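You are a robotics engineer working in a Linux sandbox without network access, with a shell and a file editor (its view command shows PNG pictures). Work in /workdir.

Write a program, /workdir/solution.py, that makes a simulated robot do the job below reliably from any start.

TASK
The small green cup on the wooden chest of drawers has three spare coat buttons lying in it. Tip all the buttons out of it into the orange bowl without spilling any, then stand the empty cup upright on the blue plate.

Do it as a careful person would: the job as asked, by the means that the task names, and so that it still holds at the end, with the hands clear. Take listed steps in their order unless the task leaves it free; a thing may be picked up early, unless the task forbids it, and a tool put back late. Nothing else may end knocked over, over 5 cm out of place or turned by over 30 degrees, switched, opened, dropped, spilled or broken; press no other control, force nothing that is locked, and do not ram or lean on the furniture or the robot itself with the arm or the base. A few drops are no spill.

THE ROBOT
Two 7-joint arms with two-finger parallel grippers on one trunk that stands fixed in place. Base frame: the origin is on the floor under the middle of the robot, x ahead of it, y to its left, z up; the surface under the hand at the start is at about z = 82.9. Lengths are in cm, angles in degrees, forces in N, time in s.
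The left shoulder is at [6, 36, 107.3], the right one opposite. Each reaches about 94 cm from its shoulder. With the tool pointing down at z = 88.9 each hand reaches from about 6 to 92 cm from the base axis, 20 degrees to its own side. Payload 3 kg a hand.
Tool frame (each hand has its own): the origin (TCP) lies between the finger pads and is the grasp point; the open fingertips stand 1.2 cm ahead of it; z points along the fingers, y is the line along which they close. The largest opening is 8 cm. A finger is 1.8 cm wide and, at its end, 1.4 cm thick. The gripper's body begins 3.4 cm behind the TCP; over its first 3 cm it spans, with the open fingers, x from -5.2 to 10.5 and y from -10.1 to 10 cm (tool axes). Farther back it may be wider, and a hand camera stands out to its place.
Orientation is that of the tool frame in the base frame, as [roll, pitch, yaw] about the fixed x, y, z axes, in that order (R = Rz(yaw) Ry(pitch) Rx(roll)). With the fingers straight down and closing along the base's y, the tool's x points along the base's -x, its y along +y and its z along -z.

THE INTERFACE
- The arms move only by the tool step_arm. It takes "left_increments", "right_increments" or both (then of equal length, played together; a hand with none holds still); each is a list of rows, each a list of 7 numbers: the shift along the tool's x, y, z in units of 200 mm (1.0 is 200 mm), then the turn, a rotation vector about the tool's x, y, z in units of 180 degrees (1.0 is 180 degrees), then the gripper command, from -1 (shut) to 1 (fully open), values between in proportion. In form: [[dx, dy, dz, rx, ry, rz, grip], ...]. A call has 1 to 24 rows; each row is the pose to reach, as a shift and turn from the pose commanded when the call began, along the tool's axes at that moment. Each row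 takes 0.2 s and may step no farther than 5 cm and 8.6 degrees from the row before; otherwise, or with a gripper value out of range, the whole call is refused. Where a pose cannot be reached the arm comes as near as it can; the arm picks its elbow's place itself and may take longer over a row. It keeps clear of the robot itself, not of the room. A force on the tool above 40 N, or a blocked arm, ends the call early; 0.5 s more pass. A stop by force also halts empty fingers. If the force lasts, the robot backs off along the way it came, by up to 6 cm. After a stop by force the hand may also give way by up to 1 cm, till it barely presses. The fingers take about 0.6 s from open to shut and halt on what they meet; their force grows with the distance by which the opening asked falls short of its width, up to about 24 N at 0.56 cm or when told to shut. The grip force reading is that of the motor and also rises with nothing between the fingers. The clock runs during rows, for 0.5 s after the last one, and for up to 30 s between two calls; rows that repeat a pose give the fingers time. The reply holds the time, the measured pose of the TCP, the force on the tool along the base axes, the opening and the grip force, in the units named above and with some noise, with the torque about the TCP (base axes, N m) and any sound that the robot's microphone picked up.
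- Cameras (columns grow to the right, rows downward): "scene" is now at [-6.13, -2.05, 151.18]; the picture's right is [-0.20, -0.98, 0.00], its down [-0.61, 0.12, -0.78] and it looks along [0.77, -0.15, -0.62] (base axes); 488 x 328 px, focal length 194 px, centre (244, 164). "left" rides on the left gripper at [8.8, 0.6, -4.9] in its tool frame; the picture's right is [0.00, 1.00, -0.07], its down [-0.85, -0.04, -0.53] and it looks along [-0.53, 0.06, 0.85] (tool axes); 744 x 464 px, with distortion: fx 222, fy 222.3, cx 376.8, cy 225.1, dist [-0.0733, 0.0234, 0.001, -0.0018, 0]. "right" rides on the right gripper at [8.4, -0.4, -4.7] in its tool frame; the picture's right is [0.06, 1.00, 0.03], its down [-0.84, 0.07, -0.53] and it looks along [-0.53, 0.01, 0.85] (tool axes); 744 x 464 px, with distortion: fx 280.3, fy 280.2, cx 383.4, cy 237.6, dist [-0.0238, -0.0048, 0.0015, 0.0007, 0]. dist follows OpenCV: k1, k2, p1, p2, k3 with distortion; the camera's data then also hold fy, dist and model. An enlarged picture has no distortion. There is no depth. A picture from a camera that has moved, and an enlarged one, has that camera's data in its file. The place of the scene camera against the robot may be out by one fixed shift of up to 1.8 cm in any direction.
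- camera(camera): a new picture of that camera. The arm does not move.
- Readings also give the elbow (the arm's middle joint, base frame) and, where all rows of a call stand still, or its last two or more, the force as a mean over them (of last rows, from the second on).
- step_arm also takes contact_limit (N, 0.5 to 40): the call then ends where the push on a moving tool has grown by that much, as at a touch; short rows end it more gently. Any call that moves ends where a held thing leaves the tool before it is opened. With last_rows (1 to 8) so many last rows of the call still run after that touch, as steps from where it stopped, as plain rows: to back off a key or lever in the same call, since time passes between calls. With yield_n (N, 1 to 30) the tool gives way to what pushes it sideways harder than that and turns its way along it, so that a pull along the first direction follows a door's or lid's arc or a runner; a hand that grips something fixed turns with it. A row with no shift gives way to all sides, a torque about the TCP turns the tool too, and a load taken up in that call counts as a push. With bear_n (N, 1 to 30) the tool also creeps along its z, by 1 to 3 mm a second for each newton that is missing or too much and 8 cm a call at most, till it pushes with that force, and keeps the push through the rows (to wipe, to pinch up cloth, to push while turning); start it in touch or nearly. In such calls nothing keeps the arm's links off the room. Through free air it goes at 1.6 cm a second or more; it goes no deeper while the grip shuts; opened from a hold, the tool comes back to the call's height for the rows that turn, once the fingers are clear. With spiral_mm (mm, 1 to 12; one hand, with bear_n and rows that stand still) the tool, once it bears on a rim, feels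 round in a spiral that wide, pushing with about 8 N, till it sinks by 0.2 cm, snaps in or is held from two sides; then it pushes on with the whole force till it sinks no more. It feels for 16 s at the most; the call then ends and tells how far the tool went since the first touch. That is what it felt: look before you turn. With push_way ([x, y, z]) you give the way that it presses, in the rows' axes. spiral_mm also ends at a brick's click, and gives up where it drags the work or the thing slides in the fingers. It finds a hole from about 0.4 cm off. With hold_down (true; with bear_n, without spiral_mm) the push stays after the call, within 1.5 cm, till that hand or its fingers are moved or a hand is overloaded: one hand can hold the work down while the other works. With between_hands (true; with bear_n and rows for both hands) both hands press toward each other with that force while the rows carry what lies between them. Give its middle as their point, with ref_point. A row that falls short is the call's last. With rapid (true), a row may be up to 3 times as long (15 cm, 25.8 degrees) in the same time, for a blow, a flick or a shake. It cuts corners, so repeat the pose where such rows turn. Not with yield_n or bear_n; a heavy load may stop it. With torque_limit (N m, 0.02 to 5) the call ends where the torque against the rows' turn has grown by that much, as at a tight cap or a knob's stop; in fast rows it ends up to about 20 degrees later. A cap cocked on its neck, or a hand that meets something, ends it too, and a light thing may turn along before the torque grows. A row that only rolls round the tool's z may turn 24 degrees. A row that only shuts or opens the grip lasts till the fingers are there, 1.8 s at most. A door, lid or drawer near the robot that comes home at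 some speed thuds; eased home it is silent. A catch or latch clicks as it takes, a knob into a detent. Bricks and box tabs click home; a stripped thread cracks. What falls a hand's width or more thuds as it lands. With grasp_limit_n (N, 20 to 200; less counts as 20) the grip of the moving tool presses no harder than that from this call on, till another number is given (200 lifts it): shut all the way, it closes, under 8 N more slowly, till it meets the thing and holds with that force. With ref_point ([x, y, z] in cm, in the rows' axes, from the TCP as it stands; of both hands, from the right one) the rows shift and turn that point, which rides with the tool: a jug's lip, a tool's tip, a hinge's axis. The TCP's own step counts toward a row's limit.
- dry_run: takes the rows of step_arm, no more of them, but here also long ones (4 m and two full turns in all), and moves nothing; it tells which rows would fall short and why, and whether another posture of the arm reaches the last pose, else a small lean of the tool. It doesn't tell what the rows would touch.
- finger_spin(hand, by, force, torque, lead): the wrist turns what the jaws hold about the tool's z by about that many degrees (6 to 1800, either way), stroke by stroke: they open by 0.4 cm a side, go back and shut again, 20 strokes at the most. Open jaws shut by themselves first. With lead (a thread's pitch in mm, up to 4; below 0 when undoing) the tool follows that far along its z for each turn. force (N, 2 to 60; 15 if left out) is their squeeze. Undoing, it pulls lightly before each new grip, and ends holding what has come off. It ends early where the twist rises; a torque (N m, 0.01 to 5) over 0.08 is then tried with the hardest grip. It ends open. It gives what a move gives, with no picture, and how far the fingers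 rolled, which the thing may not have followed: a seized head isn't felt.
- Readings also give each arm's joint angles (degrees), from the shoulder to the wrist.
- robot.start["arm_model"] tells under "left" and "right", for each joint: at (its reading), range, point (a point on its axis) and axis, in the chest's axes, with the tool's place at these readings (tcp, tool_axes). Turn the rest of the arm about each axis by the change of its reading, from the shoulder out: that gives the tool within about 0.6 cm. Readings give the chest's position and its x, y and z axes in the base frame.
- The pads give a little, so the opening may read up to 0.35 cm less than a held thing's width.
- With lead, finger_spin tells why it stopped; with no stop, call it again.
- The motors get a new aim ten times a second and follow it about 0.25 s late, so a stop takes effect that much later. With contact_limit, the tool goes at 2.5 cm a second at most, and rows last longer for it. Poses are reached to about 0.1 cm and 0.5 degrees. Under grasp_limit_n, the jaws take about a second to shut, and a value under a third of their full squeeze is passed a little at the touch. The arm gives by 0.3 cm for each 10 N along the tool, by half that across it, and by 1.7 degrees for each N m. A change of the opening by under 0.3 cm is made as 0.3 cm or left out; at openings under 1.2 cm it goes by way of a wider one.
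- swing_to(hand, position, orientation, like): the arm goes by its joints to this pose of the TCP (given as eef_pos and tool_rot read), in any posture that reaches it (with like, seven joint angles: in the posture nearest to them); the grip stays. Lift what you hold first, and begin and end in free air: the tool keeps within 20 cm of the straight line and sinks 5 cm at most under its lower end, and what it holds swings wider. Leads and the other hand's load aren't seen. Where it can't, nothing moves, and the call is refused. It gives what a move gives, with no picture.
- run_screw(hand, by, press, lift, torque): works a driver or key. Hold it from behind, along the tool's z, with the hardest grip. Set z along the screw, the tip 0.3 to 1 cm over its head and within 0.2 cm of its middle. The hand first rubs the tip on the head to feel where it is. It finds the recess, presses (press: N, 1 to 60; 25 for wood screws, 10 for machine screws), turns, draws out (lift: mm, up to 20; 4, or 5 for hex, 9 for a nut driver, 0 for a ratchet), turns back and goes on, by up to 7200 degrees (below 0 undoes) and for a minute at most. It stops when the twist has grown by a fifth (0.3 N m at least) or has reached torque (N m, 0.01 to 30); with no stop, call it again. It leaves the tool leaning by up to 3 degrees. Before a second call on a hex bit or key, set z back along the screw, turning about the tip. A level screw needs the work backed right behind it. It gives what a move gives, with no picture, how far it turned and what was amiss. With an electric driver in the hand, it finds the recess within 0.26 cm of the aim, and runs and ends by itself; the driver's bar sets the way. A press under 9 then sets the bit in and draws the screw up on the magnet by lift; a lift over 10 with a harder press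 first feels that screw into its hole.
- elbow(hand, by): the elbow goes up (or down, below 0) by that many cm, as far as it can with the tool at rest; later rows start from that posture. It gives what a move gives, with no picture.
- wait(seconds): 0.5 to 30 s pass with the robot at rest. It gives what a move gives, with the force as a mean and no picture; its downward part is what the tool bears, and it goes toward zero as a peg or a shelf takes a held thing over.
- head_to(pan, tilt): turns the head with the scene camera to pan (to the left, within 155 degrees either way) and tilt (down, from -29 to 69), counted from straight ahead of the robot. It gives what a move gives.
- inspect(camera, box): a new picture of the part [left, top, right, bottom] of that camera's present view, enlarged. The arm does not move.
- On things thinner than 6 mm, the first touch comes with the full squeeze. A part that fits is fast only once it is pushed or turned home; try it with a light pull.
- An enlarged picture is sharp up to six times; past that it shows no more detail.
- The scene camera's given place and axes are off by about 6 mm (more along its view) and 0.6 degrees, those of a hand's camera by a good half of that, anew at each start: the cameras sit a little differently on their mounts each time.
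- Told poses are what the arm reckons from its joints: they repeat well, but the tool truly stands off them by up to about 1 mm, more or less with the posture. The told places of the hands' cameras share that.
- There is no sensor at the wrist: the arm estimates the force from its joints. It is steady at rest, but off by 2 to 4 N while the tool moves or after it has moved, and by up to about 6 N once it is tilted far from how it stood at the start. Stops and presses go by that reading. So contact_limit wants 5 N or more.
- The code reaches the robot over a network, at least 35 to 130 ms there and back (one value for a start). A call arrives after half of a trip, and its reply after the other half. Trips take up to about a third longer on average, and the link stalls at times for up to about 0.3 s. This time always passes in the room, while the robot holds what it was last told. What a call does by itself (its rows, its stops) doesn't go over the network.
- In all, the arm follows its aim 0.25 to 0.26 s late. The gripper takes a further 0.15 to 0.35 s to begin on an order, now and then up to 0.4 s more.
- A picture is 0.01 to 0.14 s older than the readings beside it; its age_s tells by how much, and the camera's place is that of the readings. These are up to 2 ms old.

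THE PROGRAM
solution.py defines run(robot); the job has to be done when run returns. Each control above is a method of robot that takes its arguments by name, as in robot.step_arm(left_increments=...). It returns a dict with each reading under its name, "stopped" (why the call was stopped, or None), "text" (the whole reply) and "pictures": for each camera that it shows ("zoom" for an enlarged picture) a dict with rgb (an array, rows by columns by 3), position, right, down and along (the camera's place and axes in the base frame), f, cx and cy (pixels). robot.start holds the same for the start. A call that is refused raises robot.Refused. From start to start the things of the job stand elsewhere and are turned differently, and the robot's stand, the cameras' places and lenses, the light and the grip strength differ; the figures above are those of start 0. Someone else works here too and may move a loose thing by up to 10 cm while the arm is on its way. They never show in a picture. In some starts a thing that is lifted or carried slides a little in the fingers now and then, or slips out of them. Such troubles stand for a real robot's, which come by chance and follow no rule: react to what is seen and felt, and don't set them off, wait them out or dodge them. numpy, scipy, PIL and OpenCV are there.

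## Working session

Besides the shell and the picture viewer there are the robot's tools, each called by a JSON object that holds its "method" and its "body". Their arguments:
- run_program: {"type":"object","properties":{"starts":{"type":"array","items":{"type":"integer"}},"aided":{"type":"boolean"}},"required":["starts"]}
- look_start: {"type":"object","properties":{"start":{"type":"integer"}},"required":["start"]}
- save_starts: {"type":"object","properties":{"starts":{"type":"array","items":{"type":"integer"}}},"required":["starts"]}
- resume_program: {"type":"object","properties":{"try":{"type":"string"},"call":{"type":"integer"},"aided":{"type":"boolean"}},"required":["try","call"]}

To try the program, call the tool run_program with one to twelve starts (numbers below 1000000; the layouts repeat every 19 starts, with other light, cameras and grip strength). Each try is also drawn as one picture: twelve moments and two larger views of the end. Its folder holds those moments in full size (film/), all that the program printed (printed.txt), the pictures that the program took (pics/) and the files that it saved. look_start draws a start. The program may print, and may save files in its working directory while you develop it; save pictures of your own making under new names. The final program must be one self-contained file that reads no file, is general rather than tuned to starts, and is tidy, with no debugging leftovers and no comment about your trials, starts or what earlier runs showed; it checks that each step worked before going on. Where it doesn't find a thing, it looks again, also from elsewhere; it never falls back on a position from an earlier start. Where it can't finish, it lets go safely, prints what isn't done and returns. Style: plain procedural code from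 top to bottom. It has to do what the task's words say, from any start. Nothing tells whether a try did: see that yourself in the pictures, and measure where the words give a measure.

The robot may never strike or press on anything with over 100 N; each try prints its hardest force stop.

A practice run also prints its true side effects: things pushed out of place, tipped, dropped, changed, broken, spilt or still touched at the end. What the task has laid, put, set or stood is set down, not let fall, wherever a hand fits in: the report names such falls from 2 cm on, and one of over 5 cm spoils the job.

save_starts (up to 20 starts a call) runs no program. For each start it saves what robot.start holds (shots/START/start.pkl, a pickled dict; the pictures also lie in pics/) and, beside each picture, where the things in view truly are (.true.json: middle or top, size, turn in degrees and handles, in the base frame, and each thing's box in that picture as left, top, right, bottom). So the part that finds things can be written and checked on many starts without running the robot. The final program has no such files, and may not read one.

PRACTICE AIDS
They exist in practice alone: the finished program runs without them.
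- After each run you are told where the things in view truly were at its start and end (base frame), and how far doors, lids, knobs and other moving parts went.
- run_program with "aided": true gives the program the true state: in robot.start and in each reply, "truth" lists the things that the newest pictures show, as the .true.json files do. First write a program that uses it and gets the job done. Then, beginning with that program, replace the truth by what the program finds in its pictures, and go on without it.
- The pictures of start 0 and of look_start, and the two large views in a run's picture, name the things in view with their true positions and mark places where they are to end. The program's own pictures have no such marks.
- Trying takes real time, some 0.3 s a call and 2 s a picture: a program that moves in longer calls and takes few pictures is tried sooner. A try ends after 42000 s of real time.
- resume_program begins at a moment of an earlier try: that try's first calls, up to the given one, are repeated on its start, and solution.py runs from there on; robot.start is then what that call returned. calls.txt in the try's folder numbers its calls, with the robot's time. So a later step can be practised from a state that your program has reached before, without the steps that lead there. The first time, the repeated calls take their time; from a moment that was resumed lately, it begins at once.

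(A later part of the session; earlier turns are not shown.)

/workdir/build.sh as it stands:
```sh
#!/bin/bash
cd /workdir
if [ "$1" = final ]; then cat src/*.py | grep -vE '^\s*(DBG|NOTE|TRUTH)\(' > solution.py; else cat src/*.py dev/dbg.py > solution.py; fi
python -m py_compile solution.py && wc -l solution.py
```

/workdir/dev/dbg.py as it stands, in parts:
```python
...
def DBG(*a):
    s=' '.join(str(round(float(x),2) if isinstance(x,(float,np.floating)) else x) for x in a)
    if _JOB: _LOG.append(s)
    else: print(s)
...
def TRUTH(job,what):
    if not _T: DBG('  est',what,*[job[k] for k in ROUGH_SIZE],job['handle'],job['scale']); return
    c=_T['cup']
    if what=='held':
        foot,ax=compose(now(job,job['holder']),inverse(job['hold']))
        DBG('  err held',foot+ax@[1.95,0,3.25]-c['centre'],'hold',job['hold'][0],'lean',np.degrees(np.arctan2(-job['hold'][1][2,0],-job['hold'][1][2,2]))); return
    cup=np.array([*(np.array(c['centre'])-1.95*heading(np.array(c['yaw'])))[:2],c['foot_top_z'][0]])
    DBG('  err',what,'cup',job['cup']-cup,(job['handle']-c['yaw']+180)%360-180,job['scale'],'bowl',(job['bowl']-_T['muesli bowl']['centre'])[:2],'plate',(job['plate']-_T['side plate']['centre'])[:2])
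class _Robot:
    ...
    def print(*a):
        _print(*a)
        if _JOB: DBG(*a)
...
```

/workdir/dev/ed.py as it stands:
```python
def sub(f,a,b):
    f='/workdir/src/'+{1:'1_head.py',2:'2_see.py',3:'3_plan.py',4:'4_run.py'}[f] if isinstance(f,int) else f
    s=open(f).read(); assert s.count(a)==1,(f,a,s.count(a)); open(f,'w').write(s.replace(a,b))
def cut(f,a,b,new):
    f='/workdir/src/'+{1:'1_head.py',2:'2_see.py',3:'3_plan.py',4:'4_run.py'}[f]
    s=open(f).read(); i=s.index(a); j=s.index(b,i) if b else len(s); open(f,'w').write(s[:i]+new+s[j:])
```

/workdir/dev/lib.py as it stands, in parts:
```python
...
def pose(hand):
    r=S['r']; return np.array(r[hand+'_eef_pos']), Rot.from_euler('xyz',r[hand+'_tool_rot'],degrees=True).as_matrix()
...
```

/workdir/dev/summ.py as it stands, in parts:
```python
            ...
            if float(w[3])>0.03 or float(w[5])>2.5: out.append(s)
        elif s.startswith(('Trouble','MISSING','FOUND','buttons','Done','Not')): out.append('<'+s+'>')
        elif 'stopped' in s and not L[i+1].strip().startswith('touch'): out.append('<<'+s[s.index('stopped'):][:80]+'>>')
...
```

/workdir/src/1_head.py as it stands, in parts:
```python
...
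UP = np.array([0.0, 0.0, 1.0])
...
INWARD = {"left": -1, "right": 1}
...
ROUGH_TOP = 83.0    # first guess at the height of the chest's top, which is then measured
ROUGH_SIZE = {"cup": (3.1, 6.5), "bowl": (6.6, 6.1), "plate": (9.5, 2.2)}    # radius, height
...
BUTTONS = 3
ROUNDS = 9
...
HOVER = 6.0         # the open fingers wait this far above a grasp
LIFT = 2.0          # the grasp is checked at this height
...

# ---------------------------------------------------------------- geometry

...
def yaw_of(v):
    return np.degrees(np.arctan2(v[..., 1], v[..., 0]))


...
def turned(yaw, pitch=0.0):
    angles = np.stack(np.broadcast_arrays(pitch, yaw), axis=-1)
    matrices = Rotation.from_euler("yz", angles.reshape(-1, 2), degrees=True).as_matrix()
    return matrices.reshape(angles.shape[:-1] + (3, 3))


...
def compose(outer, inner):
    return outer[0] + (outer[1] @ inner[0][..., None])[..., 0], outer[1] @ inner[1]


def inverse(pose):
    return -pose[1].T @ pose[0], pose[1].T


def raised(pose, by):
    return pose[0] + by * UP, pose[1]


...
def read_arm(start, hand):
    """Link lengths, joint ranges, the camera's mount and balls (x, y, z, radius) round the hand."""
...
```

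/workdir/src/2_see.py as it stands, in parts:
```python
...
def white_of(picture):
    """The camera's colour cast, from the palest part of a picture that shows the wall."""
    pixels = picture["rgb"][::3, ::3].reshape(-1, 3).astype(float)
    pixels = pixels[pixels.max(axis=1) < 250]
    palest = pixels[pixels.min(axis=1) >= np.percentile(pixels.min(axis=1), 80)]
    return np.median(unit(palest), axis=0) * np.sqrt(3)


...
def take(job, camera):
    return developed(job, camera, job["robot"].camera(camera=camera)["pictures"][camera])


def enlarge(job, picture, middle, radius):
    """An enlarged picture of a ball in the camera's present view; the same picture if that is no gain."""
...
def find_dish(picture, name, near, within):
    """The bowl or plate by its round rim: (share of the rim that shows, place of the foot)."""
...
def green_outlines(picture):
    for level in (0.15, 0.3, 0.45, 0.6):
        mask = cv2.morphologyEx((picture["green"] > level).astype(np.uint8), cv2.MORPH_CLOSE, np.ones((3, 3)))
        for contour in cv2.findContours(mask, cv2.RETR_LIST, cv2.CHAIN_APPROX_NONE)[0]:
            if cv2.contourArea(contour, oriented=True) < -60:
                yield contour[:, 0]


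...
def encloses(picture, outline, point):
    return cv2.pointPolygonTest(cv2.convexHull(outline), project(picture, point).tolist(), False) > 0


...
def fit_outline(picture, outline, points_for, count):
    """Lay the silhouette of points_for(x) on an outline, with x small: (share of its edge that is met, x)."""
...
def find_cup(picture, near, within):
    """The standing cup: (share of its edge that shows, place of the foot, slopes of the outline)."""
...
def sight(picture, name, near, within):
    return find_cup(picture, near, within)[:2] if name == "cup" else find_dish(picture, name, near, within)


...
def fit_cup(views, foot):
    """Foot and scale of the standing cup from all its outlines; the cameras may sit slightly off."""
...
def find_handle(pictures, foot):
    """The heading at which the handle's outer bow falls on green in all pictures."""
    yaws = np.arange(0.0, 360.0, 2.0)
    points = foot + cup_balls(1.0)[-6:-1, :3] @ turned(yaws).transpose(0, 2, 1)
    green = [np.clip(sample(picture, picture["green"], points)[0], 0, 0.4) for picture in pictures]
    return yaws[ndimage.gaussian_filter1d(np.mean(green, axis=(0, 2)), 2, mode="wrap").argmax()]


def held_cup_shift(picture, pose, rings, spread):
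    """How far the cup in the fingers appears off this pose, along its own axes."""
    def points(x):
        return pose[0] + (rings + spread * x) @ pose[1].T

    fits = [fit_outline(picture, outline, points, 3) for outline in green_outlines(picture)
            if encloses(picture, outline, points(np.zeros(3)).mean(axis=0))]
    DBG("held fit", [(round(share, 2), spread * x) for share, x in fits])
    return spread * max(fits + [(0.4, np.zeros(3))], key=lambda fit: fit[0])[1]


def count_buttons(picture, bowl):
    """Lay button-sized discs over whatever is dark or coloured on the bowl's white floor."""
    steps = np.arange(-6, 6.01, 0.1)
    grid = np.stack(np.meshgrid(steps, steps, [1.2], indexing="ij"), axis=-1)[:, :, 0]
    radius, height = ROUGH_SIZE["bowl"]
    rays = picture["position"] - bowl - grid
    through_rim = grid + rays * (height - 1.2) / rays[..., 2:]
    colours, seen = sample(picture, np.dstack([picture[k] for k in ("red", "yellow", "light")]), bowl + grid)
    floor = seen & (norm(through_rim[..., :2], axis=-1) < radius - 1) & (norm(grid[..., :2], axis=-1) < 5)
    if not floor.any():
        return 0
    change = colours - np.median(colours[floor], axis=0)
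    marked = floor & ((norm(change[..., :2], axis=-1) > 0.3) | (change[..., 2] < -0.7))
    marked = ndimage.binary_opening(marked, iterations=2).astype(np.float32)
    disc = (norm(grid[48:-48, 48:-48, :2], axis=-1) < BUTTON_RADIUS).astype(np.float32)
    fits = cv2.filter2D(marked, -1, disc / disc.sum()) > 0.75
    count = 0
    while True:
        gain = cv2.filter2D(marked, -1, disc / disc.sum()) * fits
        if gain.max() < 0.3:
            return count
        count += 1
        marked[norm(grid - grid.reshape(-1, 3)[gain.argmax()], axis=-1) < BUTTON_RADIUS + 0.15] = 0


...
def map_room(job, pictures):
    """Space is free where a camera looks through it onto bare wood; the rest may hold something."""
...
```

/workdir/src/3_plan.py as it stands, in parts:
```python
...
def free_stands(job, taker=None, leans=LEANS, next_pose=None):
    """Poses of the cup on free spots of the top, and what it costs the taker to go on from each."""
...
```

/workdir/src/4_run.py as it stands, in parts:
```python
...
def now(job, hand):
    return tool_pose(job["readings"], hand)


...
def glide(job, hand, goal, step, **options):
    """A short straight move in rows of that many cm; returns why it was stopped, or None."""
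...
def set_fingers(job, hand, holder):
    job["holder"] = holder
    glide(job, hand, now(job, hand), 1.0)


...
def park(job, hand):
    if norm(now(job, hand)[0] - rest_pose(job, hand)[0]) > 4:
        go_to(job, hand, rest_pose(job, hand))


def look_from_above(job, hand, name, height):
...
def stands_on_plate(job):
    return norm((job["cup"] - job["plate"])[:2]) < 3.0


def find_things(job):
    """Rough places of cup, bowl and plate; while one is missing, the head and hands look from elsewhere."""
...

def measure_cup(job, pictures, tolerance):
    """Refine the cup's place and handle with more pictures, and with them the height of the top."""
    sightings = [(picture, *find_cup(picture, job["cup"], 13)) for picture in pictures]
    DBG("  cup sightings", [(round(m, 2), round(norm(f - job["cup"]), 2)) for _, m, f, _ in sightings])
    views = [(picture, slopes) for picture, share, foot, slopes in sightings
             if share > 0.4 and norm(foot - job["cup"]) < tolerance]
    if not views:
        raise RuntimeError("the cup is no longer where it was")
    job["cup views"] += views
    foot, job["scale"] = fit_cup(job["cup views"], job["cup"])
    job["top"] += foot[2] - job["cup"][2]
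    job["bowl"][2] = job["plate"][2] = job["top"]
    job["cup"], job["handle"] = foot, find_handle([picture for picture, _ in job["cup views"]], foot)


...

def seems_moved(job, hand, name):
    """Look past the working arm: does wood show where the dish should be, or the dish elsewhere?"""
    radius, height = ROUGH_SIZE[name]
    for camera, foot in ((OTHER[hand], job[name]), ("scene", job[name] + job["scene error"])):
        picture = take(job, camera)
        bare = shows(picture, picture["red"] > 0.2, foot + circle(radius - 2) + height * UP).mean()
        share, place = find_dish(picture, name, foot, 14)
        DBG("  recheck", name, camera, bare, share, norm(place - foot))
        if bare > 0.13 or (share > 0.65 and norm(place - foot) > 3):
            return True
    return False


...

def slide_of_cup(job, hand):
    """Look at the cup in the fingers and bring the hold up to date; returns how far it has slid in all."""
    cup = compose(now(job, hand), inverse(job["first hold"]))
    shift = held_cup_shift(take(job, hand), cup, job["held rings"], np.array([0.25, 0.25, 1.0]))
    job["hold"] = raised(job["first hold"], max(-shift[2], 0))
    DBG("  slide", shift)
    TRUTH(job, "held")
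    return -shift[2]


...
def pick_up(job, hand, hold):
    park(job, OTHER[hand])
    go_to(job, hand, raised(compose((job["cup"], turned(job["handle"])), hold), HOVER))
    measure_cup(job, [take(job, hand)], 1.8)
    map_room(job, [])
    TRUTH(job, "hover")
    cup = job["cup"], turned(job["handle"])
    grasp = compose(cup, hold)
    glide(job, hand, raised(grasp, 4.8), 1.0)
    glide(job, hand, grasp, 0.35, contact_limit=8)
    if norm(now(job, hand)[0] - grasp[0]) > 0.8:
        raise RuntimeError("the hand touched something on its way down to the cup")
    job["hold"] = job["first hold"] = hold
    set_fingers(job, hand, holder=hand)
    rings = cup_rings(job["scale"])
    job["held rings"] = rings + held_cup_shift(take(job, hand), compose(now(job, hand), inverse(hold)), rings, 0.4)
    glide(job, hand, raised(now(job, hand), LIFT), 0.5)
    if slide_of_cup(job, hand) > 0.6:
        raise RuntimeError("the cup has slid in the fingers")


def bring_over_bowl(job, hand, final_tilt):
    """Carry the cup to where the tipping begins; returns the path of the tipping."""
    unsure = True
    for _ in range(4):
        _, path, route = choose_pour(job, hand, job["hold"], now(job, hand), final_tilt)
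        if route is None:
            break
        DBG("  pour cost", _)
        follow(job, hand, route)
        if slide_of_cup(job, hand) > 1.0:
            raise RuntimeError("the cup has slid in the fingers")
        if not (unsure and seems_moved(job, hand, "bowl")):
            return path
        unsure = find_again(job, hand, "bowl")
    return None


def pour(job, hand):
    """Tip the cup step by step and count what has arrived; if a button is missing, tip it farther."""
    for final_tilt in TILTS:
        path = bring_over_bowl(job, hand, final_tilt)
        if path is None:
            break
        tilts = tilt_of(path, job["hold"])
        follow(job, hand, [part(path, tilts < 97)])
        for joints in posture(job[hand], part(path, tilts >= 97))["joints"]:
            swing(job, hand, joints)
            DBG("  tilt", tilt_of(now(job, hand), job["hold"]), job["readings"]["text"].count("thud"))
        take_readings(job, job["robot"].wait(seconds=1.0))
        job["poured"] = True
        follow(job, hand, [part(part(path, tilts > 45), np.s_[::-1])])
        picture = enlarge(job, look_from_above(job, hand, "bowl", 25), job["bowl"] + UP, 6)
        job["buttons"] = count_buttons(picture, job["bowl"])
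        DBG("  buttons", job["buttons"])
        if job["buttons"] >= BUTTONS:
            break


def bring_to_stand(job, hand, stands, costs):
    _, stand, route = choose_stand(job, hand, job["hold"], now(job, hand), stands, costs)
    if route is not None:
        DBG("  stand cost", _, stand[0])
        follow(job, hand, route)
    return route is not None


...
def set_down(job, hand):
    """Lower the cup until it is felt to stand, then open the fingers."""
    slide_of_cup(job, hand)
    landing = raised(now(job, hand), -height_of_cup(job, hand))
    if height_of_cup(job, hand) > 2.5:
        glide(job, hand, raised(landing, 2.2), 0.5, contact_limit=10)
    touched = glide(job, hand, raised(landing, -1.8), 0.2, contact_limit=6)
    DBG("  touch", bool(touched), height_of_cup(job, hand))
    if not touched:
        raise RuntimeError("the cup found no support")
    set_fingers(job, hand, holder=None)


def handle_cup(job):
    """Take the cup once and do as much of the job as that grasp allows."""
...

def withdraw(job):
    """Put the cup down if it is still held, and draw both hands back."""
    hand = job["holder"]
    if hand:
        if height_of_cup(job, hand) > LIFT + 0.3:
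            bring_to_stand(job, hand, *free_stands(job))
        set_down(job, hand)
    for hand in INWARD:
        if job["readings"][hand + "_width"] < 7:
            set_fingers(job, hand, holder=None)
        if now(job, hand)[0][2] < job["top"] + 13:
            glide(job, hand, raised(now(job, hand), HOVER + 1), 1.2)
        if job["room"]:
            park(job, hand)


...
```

View /workdir/pics/a.png

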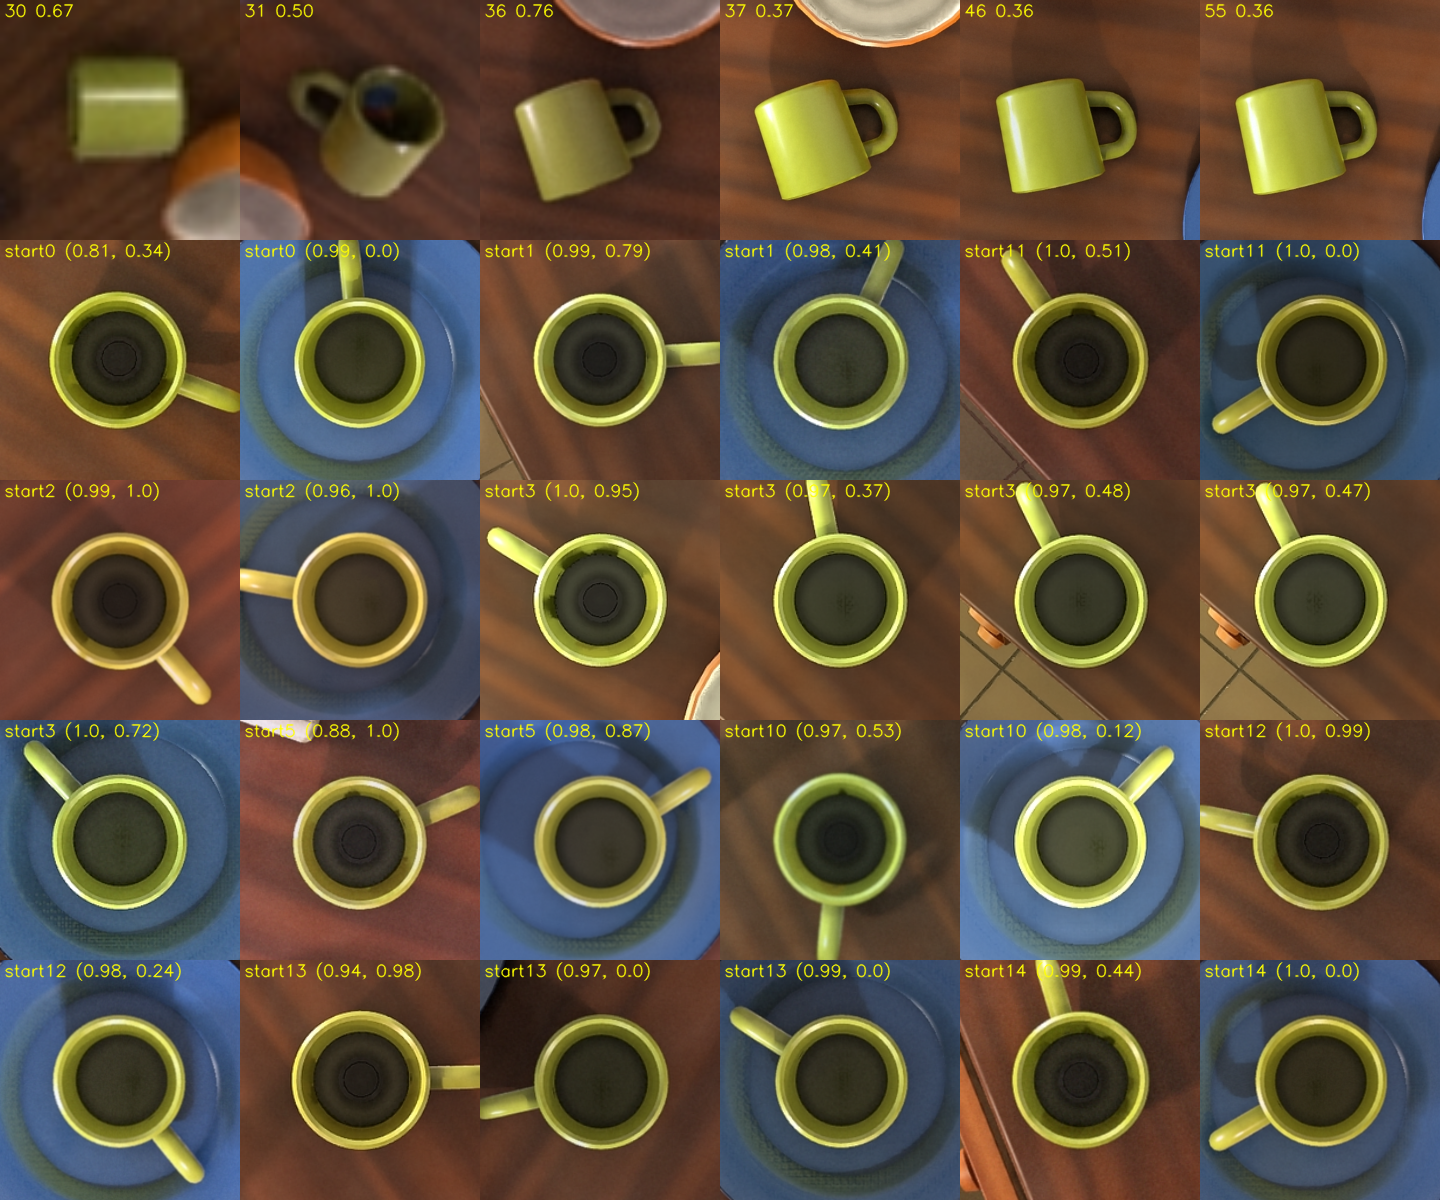

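```bash
cd /workdir/dev && cat > e2.py <<'E'
from ed import *
cut(2,'def held_cup_shift(','def count_buttons(','''def held_cup_shift(picture, pose, rings, spread):
    """The cup in the fingers: (share of its edge that shows, how far it is off this pose along its own axes)."""
    def points(x):
        return pose[0] + (rings + spread * x) @ pose[1].T

    fits = [fit_outline(picture, outline, points, 3) for outline in green_outlines(picture)
            if encloses(picture, outline, points(np.zeros(3)).mean(axis=0))]
    DBG("held fit", [(round(share, 2), spread * x) for share, x in fits])
    share, x = max(fits + [(0.0, np.zeros(3))], key=lambda fit: fit[0])
    return share, spread * x * (share > 0.4)


''')
cut(4,'def measure_cup(','def seems_moved(','''def measure_cup(job, pictures, tolerance, least_share=0.4):
    """Refine the cup's place and handle with more pictures, and with them the height of the top."""
    sightings = [(picture, *find_cup(picture, job["cup"], 13)) for picture in pictures]
    DBG("  cup sightings", [(round(m, 2), round(norm(f - job["cup"]), 2)) for _, m, f, _ in sightings])
    views = [(picture, slopes) for picture, share, foot, slopes in sightings
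             if share > least_share and norm(foot - job["cup"]) < tolerance]
    if not views:
        raise RuntimeError("no upright cup shows where it was seen before")
    job["cup views"] += views
    foot, job["scale"] = fit_cup(job["cup views"], job["cup"])
    job["top"] += foot[2] - job["cup"][2]
    job["bowl"][2] = job["plate"][2] = job["top"]
    job["cup"], job["handle"] = foot, find_handle([picture for picture, _ in job["cup views"]], foot)


def count_arrivals(job, picture):
    close_up = enlarge(job, picture, job["bowl"] + UP, 6)
    job["buttons"] = max(job["buttons"], count_buttons(close_up, job["bowl"]))
    DBG("  buttons", count_buttons(close_up, job["bowl"]))


def survey(job):
    """Find the three things, look at each from above and map the top."""
    job["views"], job["cup views"] = [], []
    *pictures, scene = find_things(job)
    measure_cup(job, pictures, 4.0)
    map_room(job, pictures)
    for name in ("plate", "bowl", "cup"):
        picture = look_from_above(job, "left" if job[name][1] > 0 else "right", name, 42)
        if name == "cup":
            measure_cup(job, [enlarge(job, picture, job["cup"] + 3 * UP, 10)], 2.5, least_share=0.6)
        else:
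            share, place = find_dish(picture, name, job[name], 14)
            if share < 0.5 or norm(place - job[name]) > 4.0:
                raise RuntimeError(f"the {name} is no longer where it was")
            job[name] = place
        if name == "bowl" and job["poured"]:
            count_arrivals(job, picture)
        map_room(job, [picture])
    job["scene error"] = np.median([sight(scene, name, job[name], 6)[1] - job[name] for name in ROUGH_SIZE], axis=0)
    TRUTH(job, "survey")


''')
cut(4,'def slide_of_cup(','# ------','''def update_hold(job, hand):
    """Look at the cup in the fingers and correct the hold; False if the cup no longer sits as it was taken."""
    cup = compose(now(job, hand), inverse(job["first hold"]))
    share, shift = held_cup_shift(take(job, hand), cup, job["held rings"], np.array([0.25, 0.25, 1.0]))
    job["hold"] = raised(job["first hold"], max(-shift[2], 0))
    DBG("  slide", shift)
    TRUTH(job, "held")
    return shift[2] > -0.7 and share > 0.55 * job["held share"]


def check_hold(job, hand):
    if not update_hold(job, hand):
        raise RuntimeError("the cup has slid in the fingers")


''')
sub(4,'''    job["held rings"] = rings + held_cup_shift(take(job, hand), compose(now(job, hand), inverse(hold)), rings, 0.4)
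    glide(job, hand, raised(now(job, hand), LIFT), 0.5)
    if slide_of_cup(job, hand) > 0.6:
        raise RuntimeError("the cup has slid in the fingers")
''','''    job["held share"], shift = held_cup_shift(take(job, hand), compose(now(job, hand), inverse(hold)), rings, 0.4)
    job["held rings"] = rings + shift
    glide(job, hand, raised(now(job, hand), LIFT), 0.5)
    check_hold(job, hand)
''')
sub(4,'''        if slide_of_cup(job, hand) > 1.0:
            raise RuntimeError("the cup has slid in the fingers")
''','''        check_hold(job, hand)
''')
sub(4,'''        picture = enlarge(job, look_from_above(job, hand, "bowl", 25), job["bowl"] + UP, 6)
        job["buttons"] = count_buttons(picture, job["bowl"])
        DBG("  buttons", job["buttons"])
''','''        count_arrivals(job, look_from_above(job, hand, "bowl", 25))
''')
sub(4,'''    slide_of_cup(job, hand)
    landing''','''    update_hold(job, hand)
    landing''')
sub(4,'''        raise RuntimeError("the cup found no support")
    set_fingers(job, hand, holder=None)
''','''        raise RuntimeError("the cup found no support")
    job["cup"], axes = compose(now(job, hand), inverse(job["hold"]))
    job["handle"] = yaw_of(axes[:, 0])
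    set_fingers(job, hand, holder=None)
''')
cut(4,'def withdraw(',None,'''def put_back(job, hand):
    """Stand the held cup where it was taken from, or else on a free spot."""
    if norm(compose(now(job, hand), inverse(job["hold"]))[0] - job["cup"]) > LIFT + 1:
        if not bring_to_stand(job, hand, (job["cup"][None], turned(job["handle"])[None]), np.zeros(1)):
            bring_to_stand(job, hand, *free_stands(job))
    set_down(job, hand)


def withdraw(job):
    """Put the cup down if it is still held, and draw both hands back."""
    if job["holder"]:
        put_back(job, job["holder"])
    for hand in INWARD:
        if job["readings"][hand + "_width"] < 7:
            set_fingers(job, hand, holder=None)
        if now(job, hand)[0][2] < job["top"] + 13:
            glide(job, hand, raised(now(job, hand), HOVER + 1), 1.2)
        if job["room"]:
            park(job, hand)


def attempt(step, job):
    try:
        step(job)
    except (RuntimeError, job["robot"].Refused) as trouble:
        print("Trouble:", trouble)
        return False
    return True


def report(job, placed):
    if not job["poured"]:
        print("Not done: the buttons have not been tipped into the bowl.")
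    elif job["buttons"] < BUTTONS:
        print(f"Not sure: the cup was tipped out, but only {job['buttons']} of {BUTTONS} buttons show in the bowl.")
    else:
        print(f"Done: all {BUTTONS} buttons lie in the bowl.")
    print("Done: the cup stands upright on the plate." if placed else "Not done: standing the cup on the plate.")


def run(robot):
    job = {"robot": robot, "readings": robot.start, "top": ROUGH_TOP, "room": None,
           "holder": None, "poured": False, "buttons": 0, "handovers": 0}
    job.update({hand: read_arm(robot.start, hand) for hand in INWARD})
    job["white"] = {camera: white_of(picture) for camera, picture in robot.start["pictures"].items()}
    for rounds_left in range(ROUNDS, -1, -1):
        surveyed = not job["holder"] and attempt(survey, job)
        placed = surveyed and job["poured"] and stands_on_plate(job)
        if surveyed and rounds_left and not placed:
            attempt(handle_cup, job)
        if not attempt(withdraw, job):
            attempt(withdraw, job)
        if placed:
            break
    report(job, placed)
''')
E
python e2.py; cd ..; printf '\n\n' | cat - dev/dbg.py > /tmp/x && mv /tmp/x dev/dbg.py; ./build.sh; sed -i "s/'buttons','Done','Not'/'buttons','Not'/" dev/summ.py
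```

```text
1202 solution.py
```

{"method": "run_program", "body": {"starts": [18,101,202,303,404,505,606,707,808,909,1010,1111], "aided": true}}

```text
start 18: the program ran to its end; ended at 186 s after 134 calls; force stops 0; side effects: none; picture: runs/016_start18/film.png
truly, at the start (base frame, cm): cup middle [75.0, 19.6, 86.0], turned 103.0 degrees; muesli bowl middle [84.2, 3.1, 85.8], turned -160.0 degrees; side plate middle [77.4, -22.8, 83.9], turned 107.0 degrees; hand cream bottle middle [66.2, 30.0, 87.9], turned 161.0 degrees; earphone case middle [60.8, 36.2, 84.8], turned 180.0 degrees
truly, at the end (base frame, cm): cup middle [77.1, -22.0, 86.5], turned 76.0 degrees; muesli bowl middle [84.2, 3.1, 85.8], turned -160.0 degrees; coat button middle [85.1, 1.9, 83.6], turned 112.0 degrees; coat button middle [85.4, 0.8, 84.1], turned -170.0 degrees; coat button middle [86.7, 2.5, 83.9], turned -7.0 degrees; side plate middle [77.4, -22.8, 83.9], turned 107.0 degrees; hall table lamp middle [79.0, -51.7, 115.3], turned -158.0 degrees; earphone case middle [60.8, 36.2, 84.8], turned 180.0 degrees; hand cream bottle middle [66.2, 30.0, 87.9], turned 161.0 degrees
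truly, parts that move: top left pine drawer slides from 0 (shut) to 314 (open) mm: 0 at the start, 0 to 0 on the way, 0 at the end; top right pine drawer slides from 0 (shut) to 314 (open) mm: 41 at the start, 41 to 41 on the way, 41 at the end
Done: all 3 buttons lie in the bowl.
Done: the cup stands upright on the plate.

start 101: the program ran to its end; ended at 128 s after 99 calls; force stops 0; side effects: none; picture: runs/016_start101/film.png
truly, at the start (base frame, cm): cup middle [81.6, 7.0, 86.4], turned 22.0 degrees; muesli bowl middle [62.4, -23.1, 86.2], turned 170.0 degrees; side plate middle [86.7, -30.0, 84.2], turned -51.0 degrees; earphone case middle [67.4, 25.8, 85.2], turned -163.0 degrees; hand cream bottle middle [76.7, 27.5, 88.4], turned 144.0 degrees
truly, at the end (base frame, cm): cup middle [87.8, -29.9, 86.9], turned 15.0 degrees; muesli bowl middle [62.4, -23.1, 86.2], turned 170.0 degrees; coat button middle [62.9, -23.1, 83.9], turned 74.0 degrees; coat button middle [61.0, -21.4, 83.9], turned -73.0 degrees; coat button middle [63.3, -20.8, 83.9], turned 66.0 degrees; side plate middle [86.7, -30.0, 84.2], turned -51.0 degrees
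truly, parts that move: top left pine drawer slides from 0 (shut) to 314 (open) mm: 0 at the start, 0 to 0 on the way, 0 at the end; top right pine drawer slides from 0 (shut) to 314 (open) mm: 0 at the start, 0 to 0 on the way, 0 at the end
Done: all 3 buttons lie in the bowl.
Done: the cup stands upright on the plate.

start 202: the program ran to its end; ended at 123 s after 94 calls; force stops 0; side effects: none; picture: runs/016_start202/film.png
truly, at the start (base frame, cm): cup middle [75.9, 4.2, 85.3], turned 106.0 degrees; muesli bowl middle [91.6, -17.1, 85.1], turned 174.0 degrees; coat button middle [76.5, 2.4, 83.9], turned 86.0 degrees; side plate middle [61.8, -24.7, 83.1], turned 81.0 degrees; hall table lamp middle [74.4, -64.4, 114.6], turned -164.0 degrees; hand cream bottle middle [75.6, 18.8, 87.2], turned 120.0 degrees; earphone case middle [68.1, 29.1, 83.0], turned 110.0 degrees
truly, at the end (base frame, cm): cup middle [60.0, -24.7, 85.8], turned -178.0 degrees; muesli bowl middle [91.6, -17.1, 85.1], turned 174.0 degrees; coat button middle [92.5, -15.9, 82.9], turned 95.0 degrees; side plate middle [61.8, -24.7, 83.1], turned 81.0 degrees; hall table lamp middle [74.4, -64.4, 114.6], turned -164.0 degrees
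truly, parts that move: top left pine drawer slides from 0 (shut) to 314 (open) mm: 0 at the start, 0 to 0 on the way, 0 at the end; top right pine drawer slides from 0 (shut) to 314 (open) mm: 0 at the start, 0 to 0 on the way, 0 at the end
Done: all 3 buttons lie in the bowl.
Done: the cup stands upright on the plate.

start 303: the program ran to its end; ended at 313 s after 152 calls; force stops 8, the hardest at 608 N; side effects: hall lamp broken; muesli bowl was pushed out of place; hall lamp was pushed out of place; side plate was pushed out of place; hall lamp is still touched; broom cupboard door1 is still touched; picture: runs/016_start303/film.png
truly, at the start (base frame, cm): cup middle [75.0, 19.6, 86.0], turned 103.0 degrees; muesli bowl middle [84.2, 3.1, 85.8], turned -160.0 degrees; coat button middle [75.4, 17.8, 84.6], turned 83.0 degrees; side plate middle [77.4, -22.8, 83.9], turned 107.0 degrees; hand cream bottle middle [66.2, 30.0, 87.9], turned 161.0 degrees; earphone case middle [60.8, 36.2, 84.8], turned 180.0 degrees; hall table lamp middle [79.0, -51.7, 115.3], turned -158.0 degrees; cordless phone middle [93.6, 27.2, 96.3], turned -93.0 degrees
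truly, at the end (base frame, cm): cup middle [62.5, 15.4, 86.5], turned -180.0 degrees; muesli bowl middle [87.6, 16.3, 85.8], turned 164.0 degrees; coat button middle [86.4, 18.4, 83.6], turned 136.0 degrees; coat button middle [89.0, 18.4, 83.6], turned 55.0 degrees; coat button middle [88.8, 15.7, 83.6], turned -166.0 degrees; side plate middle [62.3, 13.6, 83.9], turned 123.0 degrees; hall table lamp middle [-44.6, -47.2, 141.0], turned 0.0 degrees; earphone case middle [60.8, 36.2, 84.8], turned 180.0 degrees; hand cream bottle middle [66.2, 30.0, 87.9], turned 161.0 degrees; broom cupboard door middle [-75.2, -63.5, 101.8], turned to 0.0 degrees (shut 0.0, open 108.0)
truly, parts that move: top left pine drawer slides from 0 (shut) to 314 (open) mm: 0 at the start, 0 to 0 on the way, 0 at the end; top right pine drawer slides from 0 (shut) to 314 (open) mm: 41 at the start, 41 to 41 on the way, 41 at the end; broom cupboard door turns from 0 (shut) to 108 (open) degrees: 0 at the start, 0 to 0 on the way, 0 at the end
omething outside); the commanded pose is now the measured one
Trouble: stopped (right hand): the arm was blocked (forearm on something outside); the commanded pose is now the measured one
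Trouble: stopped (right hand): the arm was blocked (forearm on something outside); the commanded pose is now the measured one
Trouble: stopped (right hand): the arm was blocked (forearm on something outside); the commanded pose is now the measured one
Trouble: stopped (right hand): the arm was blocked (forearm on something outside); the commanded pose is now the measured one
Trouble: stopped (right hand): the arm was blocked (forearm on something outside); the commanded pose is now the measured one
Trouble: stopped (right hand): the arm was blocked (forearm on something outside); the commanded pose is now the measured one
Trouble: stopped (right hand): the arm was blocked (forearm on something outside); the commanded pose is now the measured one
Trouble: stopped (right hand): the arm was blocked (forearm on something outside); the commanded pose is now the measured one
Trouble: stopped (right hand): the arm was blocked (forearm on something outside); the commanded pose is now the measured one
Trouble: stopped (right hand): the force on the tool passed its limit at 608 N (the readings are from after the stop); the commanded pose is now the measured one
Trouble: stopped (right hand): the force on the tool passed its limit at 276 N (the readings are from after the stop); the commanded pose is now the measured one
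Trouble: stopped (right hand): the force on the tool passed its limit at 201 N (the readings are from after the stop); the commanded pose is now the measured one
Trouble: stopped (right hand): the force on the tool passed its limit at 175 N (the readings are from after the stop); the commanded pose is now the measured one
Trouble: it found no way there; nothing moved
Trouble: it found no way there; nothing moved
Trouble: stopped (right hand): the force on the tool passed its limit at 152 N (the readings are from after the stop); the commanded pose is now the measured one
Trouble: stopped (right hand): the force on the tool passed its limit at 152 N (the readings are from after the stop); the commanded pose is now the measured one
Trouble: stopped (right hand): the force on the tool passed its limit at 152 N (the readings are from after the stop); the commanded pose is now the measured one
Done: all 3 buttons lie in the bowl.
Not done: standing the cup on the plate.

start 404: the program ran to its end; ended at 243 s after 178 calls; force stops 0; side effects: none; picture: runs/016_start404/film.png
truly, at the start (base frame, cm): cup middle [68.3, 13.2, 85.3], turned -3.0 degrees; muesli bowl middle [54.2, -5.1, 85.1], turned 130.0 degrees; coat button middle [66.4, 13.3, 83.9], turned -23.0 degrees; side plate middle [87.2, -12.1, 83.1], turned -126.0 degrees; cordless phone middle [65.7, 25.7, 95.7], turned -46.0 degrees; hand cream bottle middle [42.9, 7.8, 86.7], turned -126.0 degrees; earphone case middle [33.2, 13.6, 83.0], turned 164.0 degrees; phone charger middle [66.3, 26.2, 90.0], turned -46.0 degrees
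truly, at the end (base frame, cm): cup middle [88.7, -12.8, 85.8], turned 10.0 degrees; muesli bowl middle [54.2, -5.1, 85.1], turned 130.0 degrees; coat button middle [53.3, -3.2, 82.9], turned 50.0 degrees; coat button middle [54.5, -5.3, 82.9], turned 125.0 degrees; coat button middle [56.2, -3.6, 83.0], turned -20.0 degrees; side plate middle [87.2, -12.1, 83.1], turned -126.0 degrees; cordless phone middle [65.7, 25.7, 95.7], turned -46.0 degrees; earphone case middle [33.2, 13.6, 83.0], turned 164.0 degrees; hand cream bottle middle [42.9, 7.8, 86.7], turned -126.0 degrees; travel adapter middle [56.6, 34.2, 83.1], turned -173.0 degrees
truly, parts that move: top left pine drawer slides from 0 (shut) to 314 (open) mm: 44.2 at the start, 44.2 to 44.2 on the way, 44.2 at the end; top right pine drawer slides from 0 (shut) to 314 (open) mm: 0 at the start, 0 to 0 on the way, 0 at the end
Trouble: the cup is not between the fingers
Done: all 3 buttons lie in the bowl.
Done: the cup stands upright on the plate.

start 505: the program ran to its end; ended at 117 s after 91 calls; force stops 0; side effects: none; picture: runs/016_start505/film.png
truly, at the start (base frame, cm): cup middle [69.0, 14.8, 85.4], turned 79.0 degrees; muesli bowl middle [92.7, -3.9, 85.2], turned -40.0 degrees; coat button middle [68.6, 13.0, 84.0], turned 59.0 degrees; side plate middle [70.6, -30.3, 83.3], turned -45.0 degrees; hand cream bottle middle [71.3, 25.0, 87.4], turned -133.0 degrees; earphone case middle [72.8, 33.4, 84.2], turned 179.0 degrees; hall table lamp middle [90.0, -58.0, 114.7], turned 178.0 degrees
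truly, at the end (base frame, cm): cup middle [70.2, -28.9, 85.9], turned 104.0 degrees; muesli bowl middle [92.7, -3.9, 85.2], turned -40.0 degrees; side plate middle [70.6, -30.3, 83.3], turned -45.0 degrees
truly, parts that move: top left pine drawer slides from 0 (shut) to 314 (open) mm: 0 at the start, 0 to 0 on the way, 0 at the end; top right pine drawer slides from 0 (shut) to 314 (open) mm: 0 at the start, 0 to 0 on the way, 0 at the end
Done: all 3 buttons lie in the bowl.
Done: the cup stands upright on the plate.

start 606: the program ran to its end; ended at 175 s after 128 calls; force stops 0; side effects: none; picture: runs/016_start606/film.png
truly, at the start (base frame, cm): cup middle [72.6, 30.3, 85.1], turned 168.0 degrees; muesli bowl middle [72.5, 7.3, 84.9], turned 62.0 degrees; side plate middle [72.9, -15.9, 82.9], turned -147.0 degrees; hall table lamp middle [91.9, -48.0, 114.4], turned -154.0 degrees; earphone case middle [63.0, 44.7, 82.8], turned -148.0 degrees; hand cream bottle middle [75.4, 37.9, 87.1], turned 141.0 degrees
truly, at the end (base frame, cm): cup middle [74.4, -18.6, 85.6], turned -56.0 degrees; muesli bowl middle [72.5, 7.3, 84.9], turned 62.0 degrees; coat button middle [74.3, 8.0, 82.7], turned -59.0 degrees; coat button middle [70.2, 6.8, 82.7], turned -163.0 degrees; coat button middle [73.0, 5.0, 82.7], turned 152.0 degrees; side plate middle [72.9, -15.9, 82.9], turned -147.0 degrees; earphone case middle [63.0, 44.7, 82.8], turned -148.0 degrees
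truly, parts that move: top left pine drawer slides from 0 (shut) to 314 (open) mm: 0 at the start, 0 to 0 on the way, 0 at the end; top right pine drawer slides from 0 (shut) to 314 (open) mm: 0 at the start, 0 to 0 on the way, 0 at the end
Done: all 3 buttons lie in the bowl.
Done: the cup stands upright on the plate.

start 707: the program ran to its end; ended at 184 s after 137 calls; force stops 0; side effects: none; picture: runs/016_start707/film.png
truly, at the start (base frame, cm): cup middle [82.3, 12.2, 85.8], turned 69.0 degrees; muesli bowl middle [67.5, 3.4, 85.6], turned 89.0 degrees; side plate middle [78.6, -28.2, 83.6], turned -56.0 degrees
truly, at the end (base frame, cm): cup middle [78.4, -25.8, 86.3], turned 109.0 degrees; muesli bowl middle [67.5, 3.4, 85.6], turned 89.0 degrees; coat button middle [67.1, 4.1, 83.3], turned 35.0 degrees; coat button middle [69.1, 5.3, 83.3], turned -60.0 degrees; coat button middle [65.7, 3.1, 83.7], turned 84.0 degrees; side plate middle [78.6, -28.2, 83.6], turned -56.0 degrees; earphone case middle [70.7, 34.2, 86.2], turned 41.0 degrees
truly, parts that move: top left pine drawer slides from 0 (shut) to 314 (open) mm: 0 at the start, 0 to 0 on the way, 0 at the end; top right pine drawer slides from 0 (shut) to 314 (open) mm: 0 at the start, 0 to 0 on the way, 0 at the end
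Done: all 3 buttons lie in the bowl.
Done: the cup stands upright on the plate.

start 808: the program ran to its end; ended at 282 s after 204 calls; force stops 0; side effects: none; picture: runs/016_start808/film.png
truly, at the start (base frame, cm): cup middle [73.0, 17.3, 86.4], turned -128.0 degrees; muesli bowl middle [61.5, 0.3, 86.2], turned -128.0 degrees; side plate middle [78.0, -23.9, 84.3], turned 96.0 degrees; hand cream bottle middle [67.0, 25.2, 88.2], turned -174.0 degrees; earphone case middle [65.7, 35.9, 86.6], turned 127.0 degrees; cordless phone middle [93.9, 21.9, 97.9], turned -92.0 degrees
truly, at the end (base frame, cm): cup middle [77.3, -24.0, 86.9], turned 156.0 degrees; muesli bowl middle [61.5, 0.3, 86.2], turned -128.0 degrees; coat button middle [61.7, -2.2, 84.0], turned -73.0 degrees; coat button middle [59.5, -1.0, 84.0], turned 49.0 degrees; coat button middle [60.4, 1.7, 84.0], turned -143.0 degrees; side plate middle [78.0, -23.9, 84.3], turned 96.0 degrees; earphone case middle [65.7, 35.9, 86.6], turned 127.0 degrees; hand cream bottle middle [67.0, 25.2, 88.2], turned -174.0 degrees
truly, parts that move: top left pine drawer slides from 0 (shut) to 314 (open) mm: 0 at the start, 0 to 0 on the way, 0 at the end; top right pine drawer slides from 0 (shut) to 314 (open) mm: 57 at the start, 57 to 57 on the way, 57 at the end
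Trouble: the cup has slid in the fingers
Trouble: the cup has slid in the fingers
Done: all 3 buttons lie in the bowl.
Done: the cup stands upright on the plate.

start 909: the program ran to its end; ended at 203 s after 144 calls; force stops 0; side effects: none; picture: runs/016_start909/film.png
truly, at the start (base frame, cm): cup middle [85.9, 36.0, 85.2], turned 117.0 degrees; muesli bowl middle [78.1, 11.1, 85.0], turned -131.0 degrees; side plate middle [87.0, -24.6, 83.1], turned -21.0 degrees; earphone case middle [71.3, 42.4, 85.4], turned 110.0 degrees; hand cream bottle middle [74.5, 27.4, 86.9], turned 140.0 degrees; hall table lamp middle [89.4, -55.0, 114.5], turned -171.0 degrees
truly, at the end (base frame, cm): cup middle [88.3, -24.6, 85.7], turned 31.0 degrees; muesli bowl middle [78.1, 11.1, 85.0], turned -131.0 degrees; coat button middle [78.3, 13.6, 82.8], turned -139.0 degrees; coat button middle [76.4, 9.3, 82.8], turned -6.0 degrees; coat button middle [76.4, 10.6, 83.2], turned 12.0 degrees; side plate middle [87.0, -24.6, 83.1], turned -21.0 degrees; earphone case middle [71.3, 42.4, 85.4], turned 110.0 degrees
truly, parts that move: top left pine drawer slides from 0 (shut) to 314 (open) mm: 45 at the start, 45 to 45 on the way, 45 at the end; top right pine drawer slides from 0 (shut) to 314 (open) mm: 38.2 at the start, 38.2 to 38.2 on the way, 38.2 at the end
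Done: all 3 buttons lie in the bowl.
Done: the cup stands upright on the plate.

start 1010: the program ran to its end; ended at 160 s after 130 calls; force stops 0; side effects: none; picture: runs/016_start1010/film.png
truly, at the start (base frame, cm): cup middle [82.3, 13.4, 84.8], turned 86.0 degrees; muesli bowl middle [80.7, -1.6, 84.6], turned -98.0 degrees; side plate middle [86.2, -23.1, 82.7], turned -15.0 degrees; hand cream bottle middle [74.6, 34.4, 86.2], turned -160.0 degrees; earphone case middle [66.0, 36.1, 82.5], turned 175.0 degrees; hall table lamp middle [91.7, -50.2, 114.1], turned 159.0 degrees
truly, at the end (base frame, cm): cup middle [85.2, -21.8, 85.3], turned 122.0 degrees; muesli bowl middle [80.7, -1.6, 84.6], turned -98.0 degrees; coat button middle [80.3, -4.0, 82.4], turned -40.0 degrees; coat button middle [81.6, 0.6, 82.7], turned 151.0 degrees; side plate middle [86.2, -23.1, 82.7], turned -15.0 degrees; earphone case middle [66.0, 36.1, 82.5], turned 175.0 degrees
truly, parts that move: top left pine drawer slides from 0 (shut) to 314 (open) mm: 0 at the start, 0 to 0 on the way, 0 at the end; top right pine drawer slides from 0 (shut) to 314 (open) mm: 47.6 at the start, 47.6 to 47.6 on the way, 47.6 at the end
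Done: all 3 buttons lie in the bowl.
Done: the cup stands upright on the plate.

start 1111: the program ran to its end; ended at 147 s after 111 calls; force stops 0; side effects: none; picture: runs/016_start1111/film.png
truly, at the start (base frame, cm): cup middle [90.5, 22.1, 86.4], turned -38.0 degrees; muesli bowl middle [63.1, 16.2, 86.2], turned 40.0 degrees; side plate middle [69.3, -11.3, 84.3], turned 89.0 degrees; earphone case middle [59.7, 37.4, 85.3], turned -160.0 degrees
truly, at the end (base frame, cm): cup middle [69.9, -12.1, 86.9], turned -81.0 degrees; muesli bowl middle [63.1, 16.2, 86.2], turned 40.0 degrees; coat button middle [61.6, 14.8, 84.0], turned 146.0 degrees; coat button middle [63.9, 14.1, 84.0], turned 106.0 degrees; coat button middle [62.4, 13.8, 84.5], turned -138.0 degrees; side plate middle [69.3, -11.3, 84.3], turned 89.0 degrees; earphone case middle [59.7, 37.4, 85.3], turned -160.0 degrees; hand cream bottle middle [70.8, 41.6, 88.6], turned -152.0 degrees
truly, parts that move: top left pine drawer slides from 0 (shut) to 314 (open) mm: 0 at the start, 0 to 0 on the way, 0 at the end; top right pine drawer slides from 0 (shut) to 314 (open) mm: 0 at the start, 0 to 0 on the way, 0 at the end
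Done: all 3 buttons lie in the bowl.
Done: the cup stands upright on the plate.
```

```bash
cd /workdir && n=$(grep -n -m1 'Trouble' runs/016_start303/log.txt | cut -d: -f1); sed -n "$((n-34)),$((n+14))p" runs/016_start303/log.txt | cut -c1-200; tail -32 runs/016_start303/calls.txt | head -16 | cut -c1-260
```

```text
  tilt 124.12 3
      t 110.5 r [85.2   3.08 97.33] w 6.34 41.1 F [ 0.5 -0.9 -0.8] q [  32   57   -2   65 -122   46  -29] dq 2.0 
  tilt 129.28 0
      t 111.5 r [85.03  3.31 97.29] w 6.34 40.9 F [ 0.7 -1.4 -0.6] q [  33   57   -2   66 -127   49  -30] dq 2.0 
  tilt 134.04 0
      t 112.4 r [84.83  3.48 97.29] w 6.34 41.1 F [ 0.4  1.  -0.5] q [  33   57   -2   67 -133   51  -30] dq 2.0 
  tilt 138.5 0
      t 113.5 r [84.58  3.44 97.21] w 6.34 41.0 F [ 0.3 -0.5 -0.9] q [  31   57    0   69 -140   54  -31] dq 0.0 
  tilt 142.1 0
      t 115.2 r [84.58  3.46 97.24] w 6.34 40.8 F [ 0.6 -0.7 -1. ] q [  31   57    0   69 -140   54  -31] dq 0.0 
      t 116.7 r [85.69  2.64 97.31] w 6.34 40.8 F [ 0.2 -1.  -0.7] q [  30   58    0   62 -109   42  -30] dq 0.0 
      t 118.4 r [86.72  1.13 97.21] w 6.34 41.4 F [ 0.4  0.7 -2.4] q [ 27  58  -1  58 -72  33 -37] dq 1.0 
      t 120.4 r [86.58  0.53 97.29] w 6.34 41.5 F [-0.4 -1.1 -1.3] q [ 25  57   0  58 -22  29 -51] dq 1.0 
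      t 123.1 r [78.26  1.57 99.86] w 6.34 41.2 F [ 0.5  0.5 -2. ] q [  27   43    2   71   -9   45 -125] dq 2.0 
      t 124.3 r [ 75.41   1.91 100.74] w 6.34 41.0 F [1.7 1.2 0.6] q [  29   41    2   71  -12   55 -144] dq 2.0 
      pic 24 camera right ['look_from_above', 'pour']
      pic 25 inspect right ['count_arrivals', 'pour']
  buttons 3
  stand cost 4.09 [ 77.17 -24.3   83.56]
      t 127.4 r [ 76.53 -15.83  95.52] w 6.34 41.2 F [-1.2  1.4 -1.2] q [  11   36    0   87   34   53 -121] dq 0.0 
      t 129.4 r [ 77.09 -24.57  92.83] w 6.34 40.8 F [-1.4 -0.6 -1.1] q [   2   36    0   94   56   52 -110] dq 0.0 
      pic 26 camera left ['seems_moved', 'bring_over_plate']
  recheck plate left 0.0 0.85 1.7
      pic 27 camera scene ['seems_moved', 'bring_over_plate']
  recheck plate scene 0.0 0.65 0.51
      pic 28 camera right ['update_hold', 'set_down']
held fit [(0.94, array([ 0.23, -0.1 ,  0.04])), (0.71, array([ 0.33, -0.15,  0.04])), (0.5, array([ 0.37, -0.2 , -0.02])), (0.4, array([ 0.43, -0.19,  0.01]))]
  slide [ 0.23 -0.1   0.04]
  err held [-0.03  0.2   0.04] hold [-0.33  0.09  5.23] lean 43.0
      t 131.7 r [ 77.07 -24.59  90.2 ] w 6.34 40.7 F [-0.5  2.3 -1. ] q [   2   38    0   93   57   50 -112] dq 0.0 
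      t 134.7 r [ 77.13 -24.55  88.49] w 6.34 41.9 F [-0.3  1.2  1.8] q [   1   40    1   93   58   50 -114] dq 1.0 stopped in row 12 (right hand): the force on the tool changed by as much as was aske
  touch True 0.5
      t 136.5 r [ 77.14 -24.56  88.49] w 8.0 0.1 F [-0.3  1.1  2.5] q [   1   40    1   93   58   50 -114] dq 1.0 
      t 138.3 r [ 77.06 -24.55  95.54] w 8.0 0.0 F [-1.   0.8 -0.2] q [   2   33    0   94   54   53 -108] dq 0.0 
Trouble: there is no clear way for the arm
      t 140.2 r [ 77.11 -24.53 102.55] w 8.0 0.1 F [-0.7  0.4 -0.8] q [   2   28    0   92   51   58 -102] dq 0.0 
Trouble: there is no clear way for the arm
      pic 29 camera left ['find_things', 'survey']
      pic 30 camera right ['find_things', 'survey']
      pic 31 camera scene ['find_things', 'survey']
  cup sightings [(1.0, 0.6), (0.9, 0.24)]
      t 143.8 r [ 77.14 -24.39 114.57] w 8.0 0.1 F [-1.1  0.7 -4.5] q [  2  23  -1  83  44  68 -91] dq 1.0 stopped (right hand): the arm was blocked (hand on something outside); the commanded pose is 
Trouble: stopped (right hand): the arm was blocked (hand on something outside); the commanded pose is now the measured one
      t 144.7 r [ 77.18 -24.5  114.07] w 8.0 0.0 F [-0.6  2.6 -0.7] q [  1  24  -1  83  44  68 -91] dq 1.0 stopped (right hand): the arm was blocked; the commanded pose is now the measured one
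Trouble: stopped (right hand): the arm was blocked; the commanded pose is now the measured one
      t 146.1 r [ 77.18 -24.52 113.81] w 8.0 0.0 F [-0.9  2.2  3.4] q [  1  24  -1  84  44  68 -92] dq 1.0 stopped (right hand): the arm was blocked (hand on something outside); the commanded pose is 
Trouble: stopped (right hand): the arm was blocked (hand on something outside); the commanded pose is now the measured one
      pic 32 camera left ['find_things', 'survey']
      pic 33 camera right ['find_things', 'survey']
119 158.4 s swing_to
120 160.0 s swing_to
121 161.2 s swing_to
122 161.3 s camera
123 161.4 s camera
124 161.6 s camera
125 164.5 s swing_to
126 166.2 s swing_to
127 167.2 s swing_to
128 167.8 s camera
129 168.0 s camera
130 168.1 s camera
131 172.9 s swing_to
132 174.2 s swing_to
133 175.5 s swing_to
134 176.2 s camera
```

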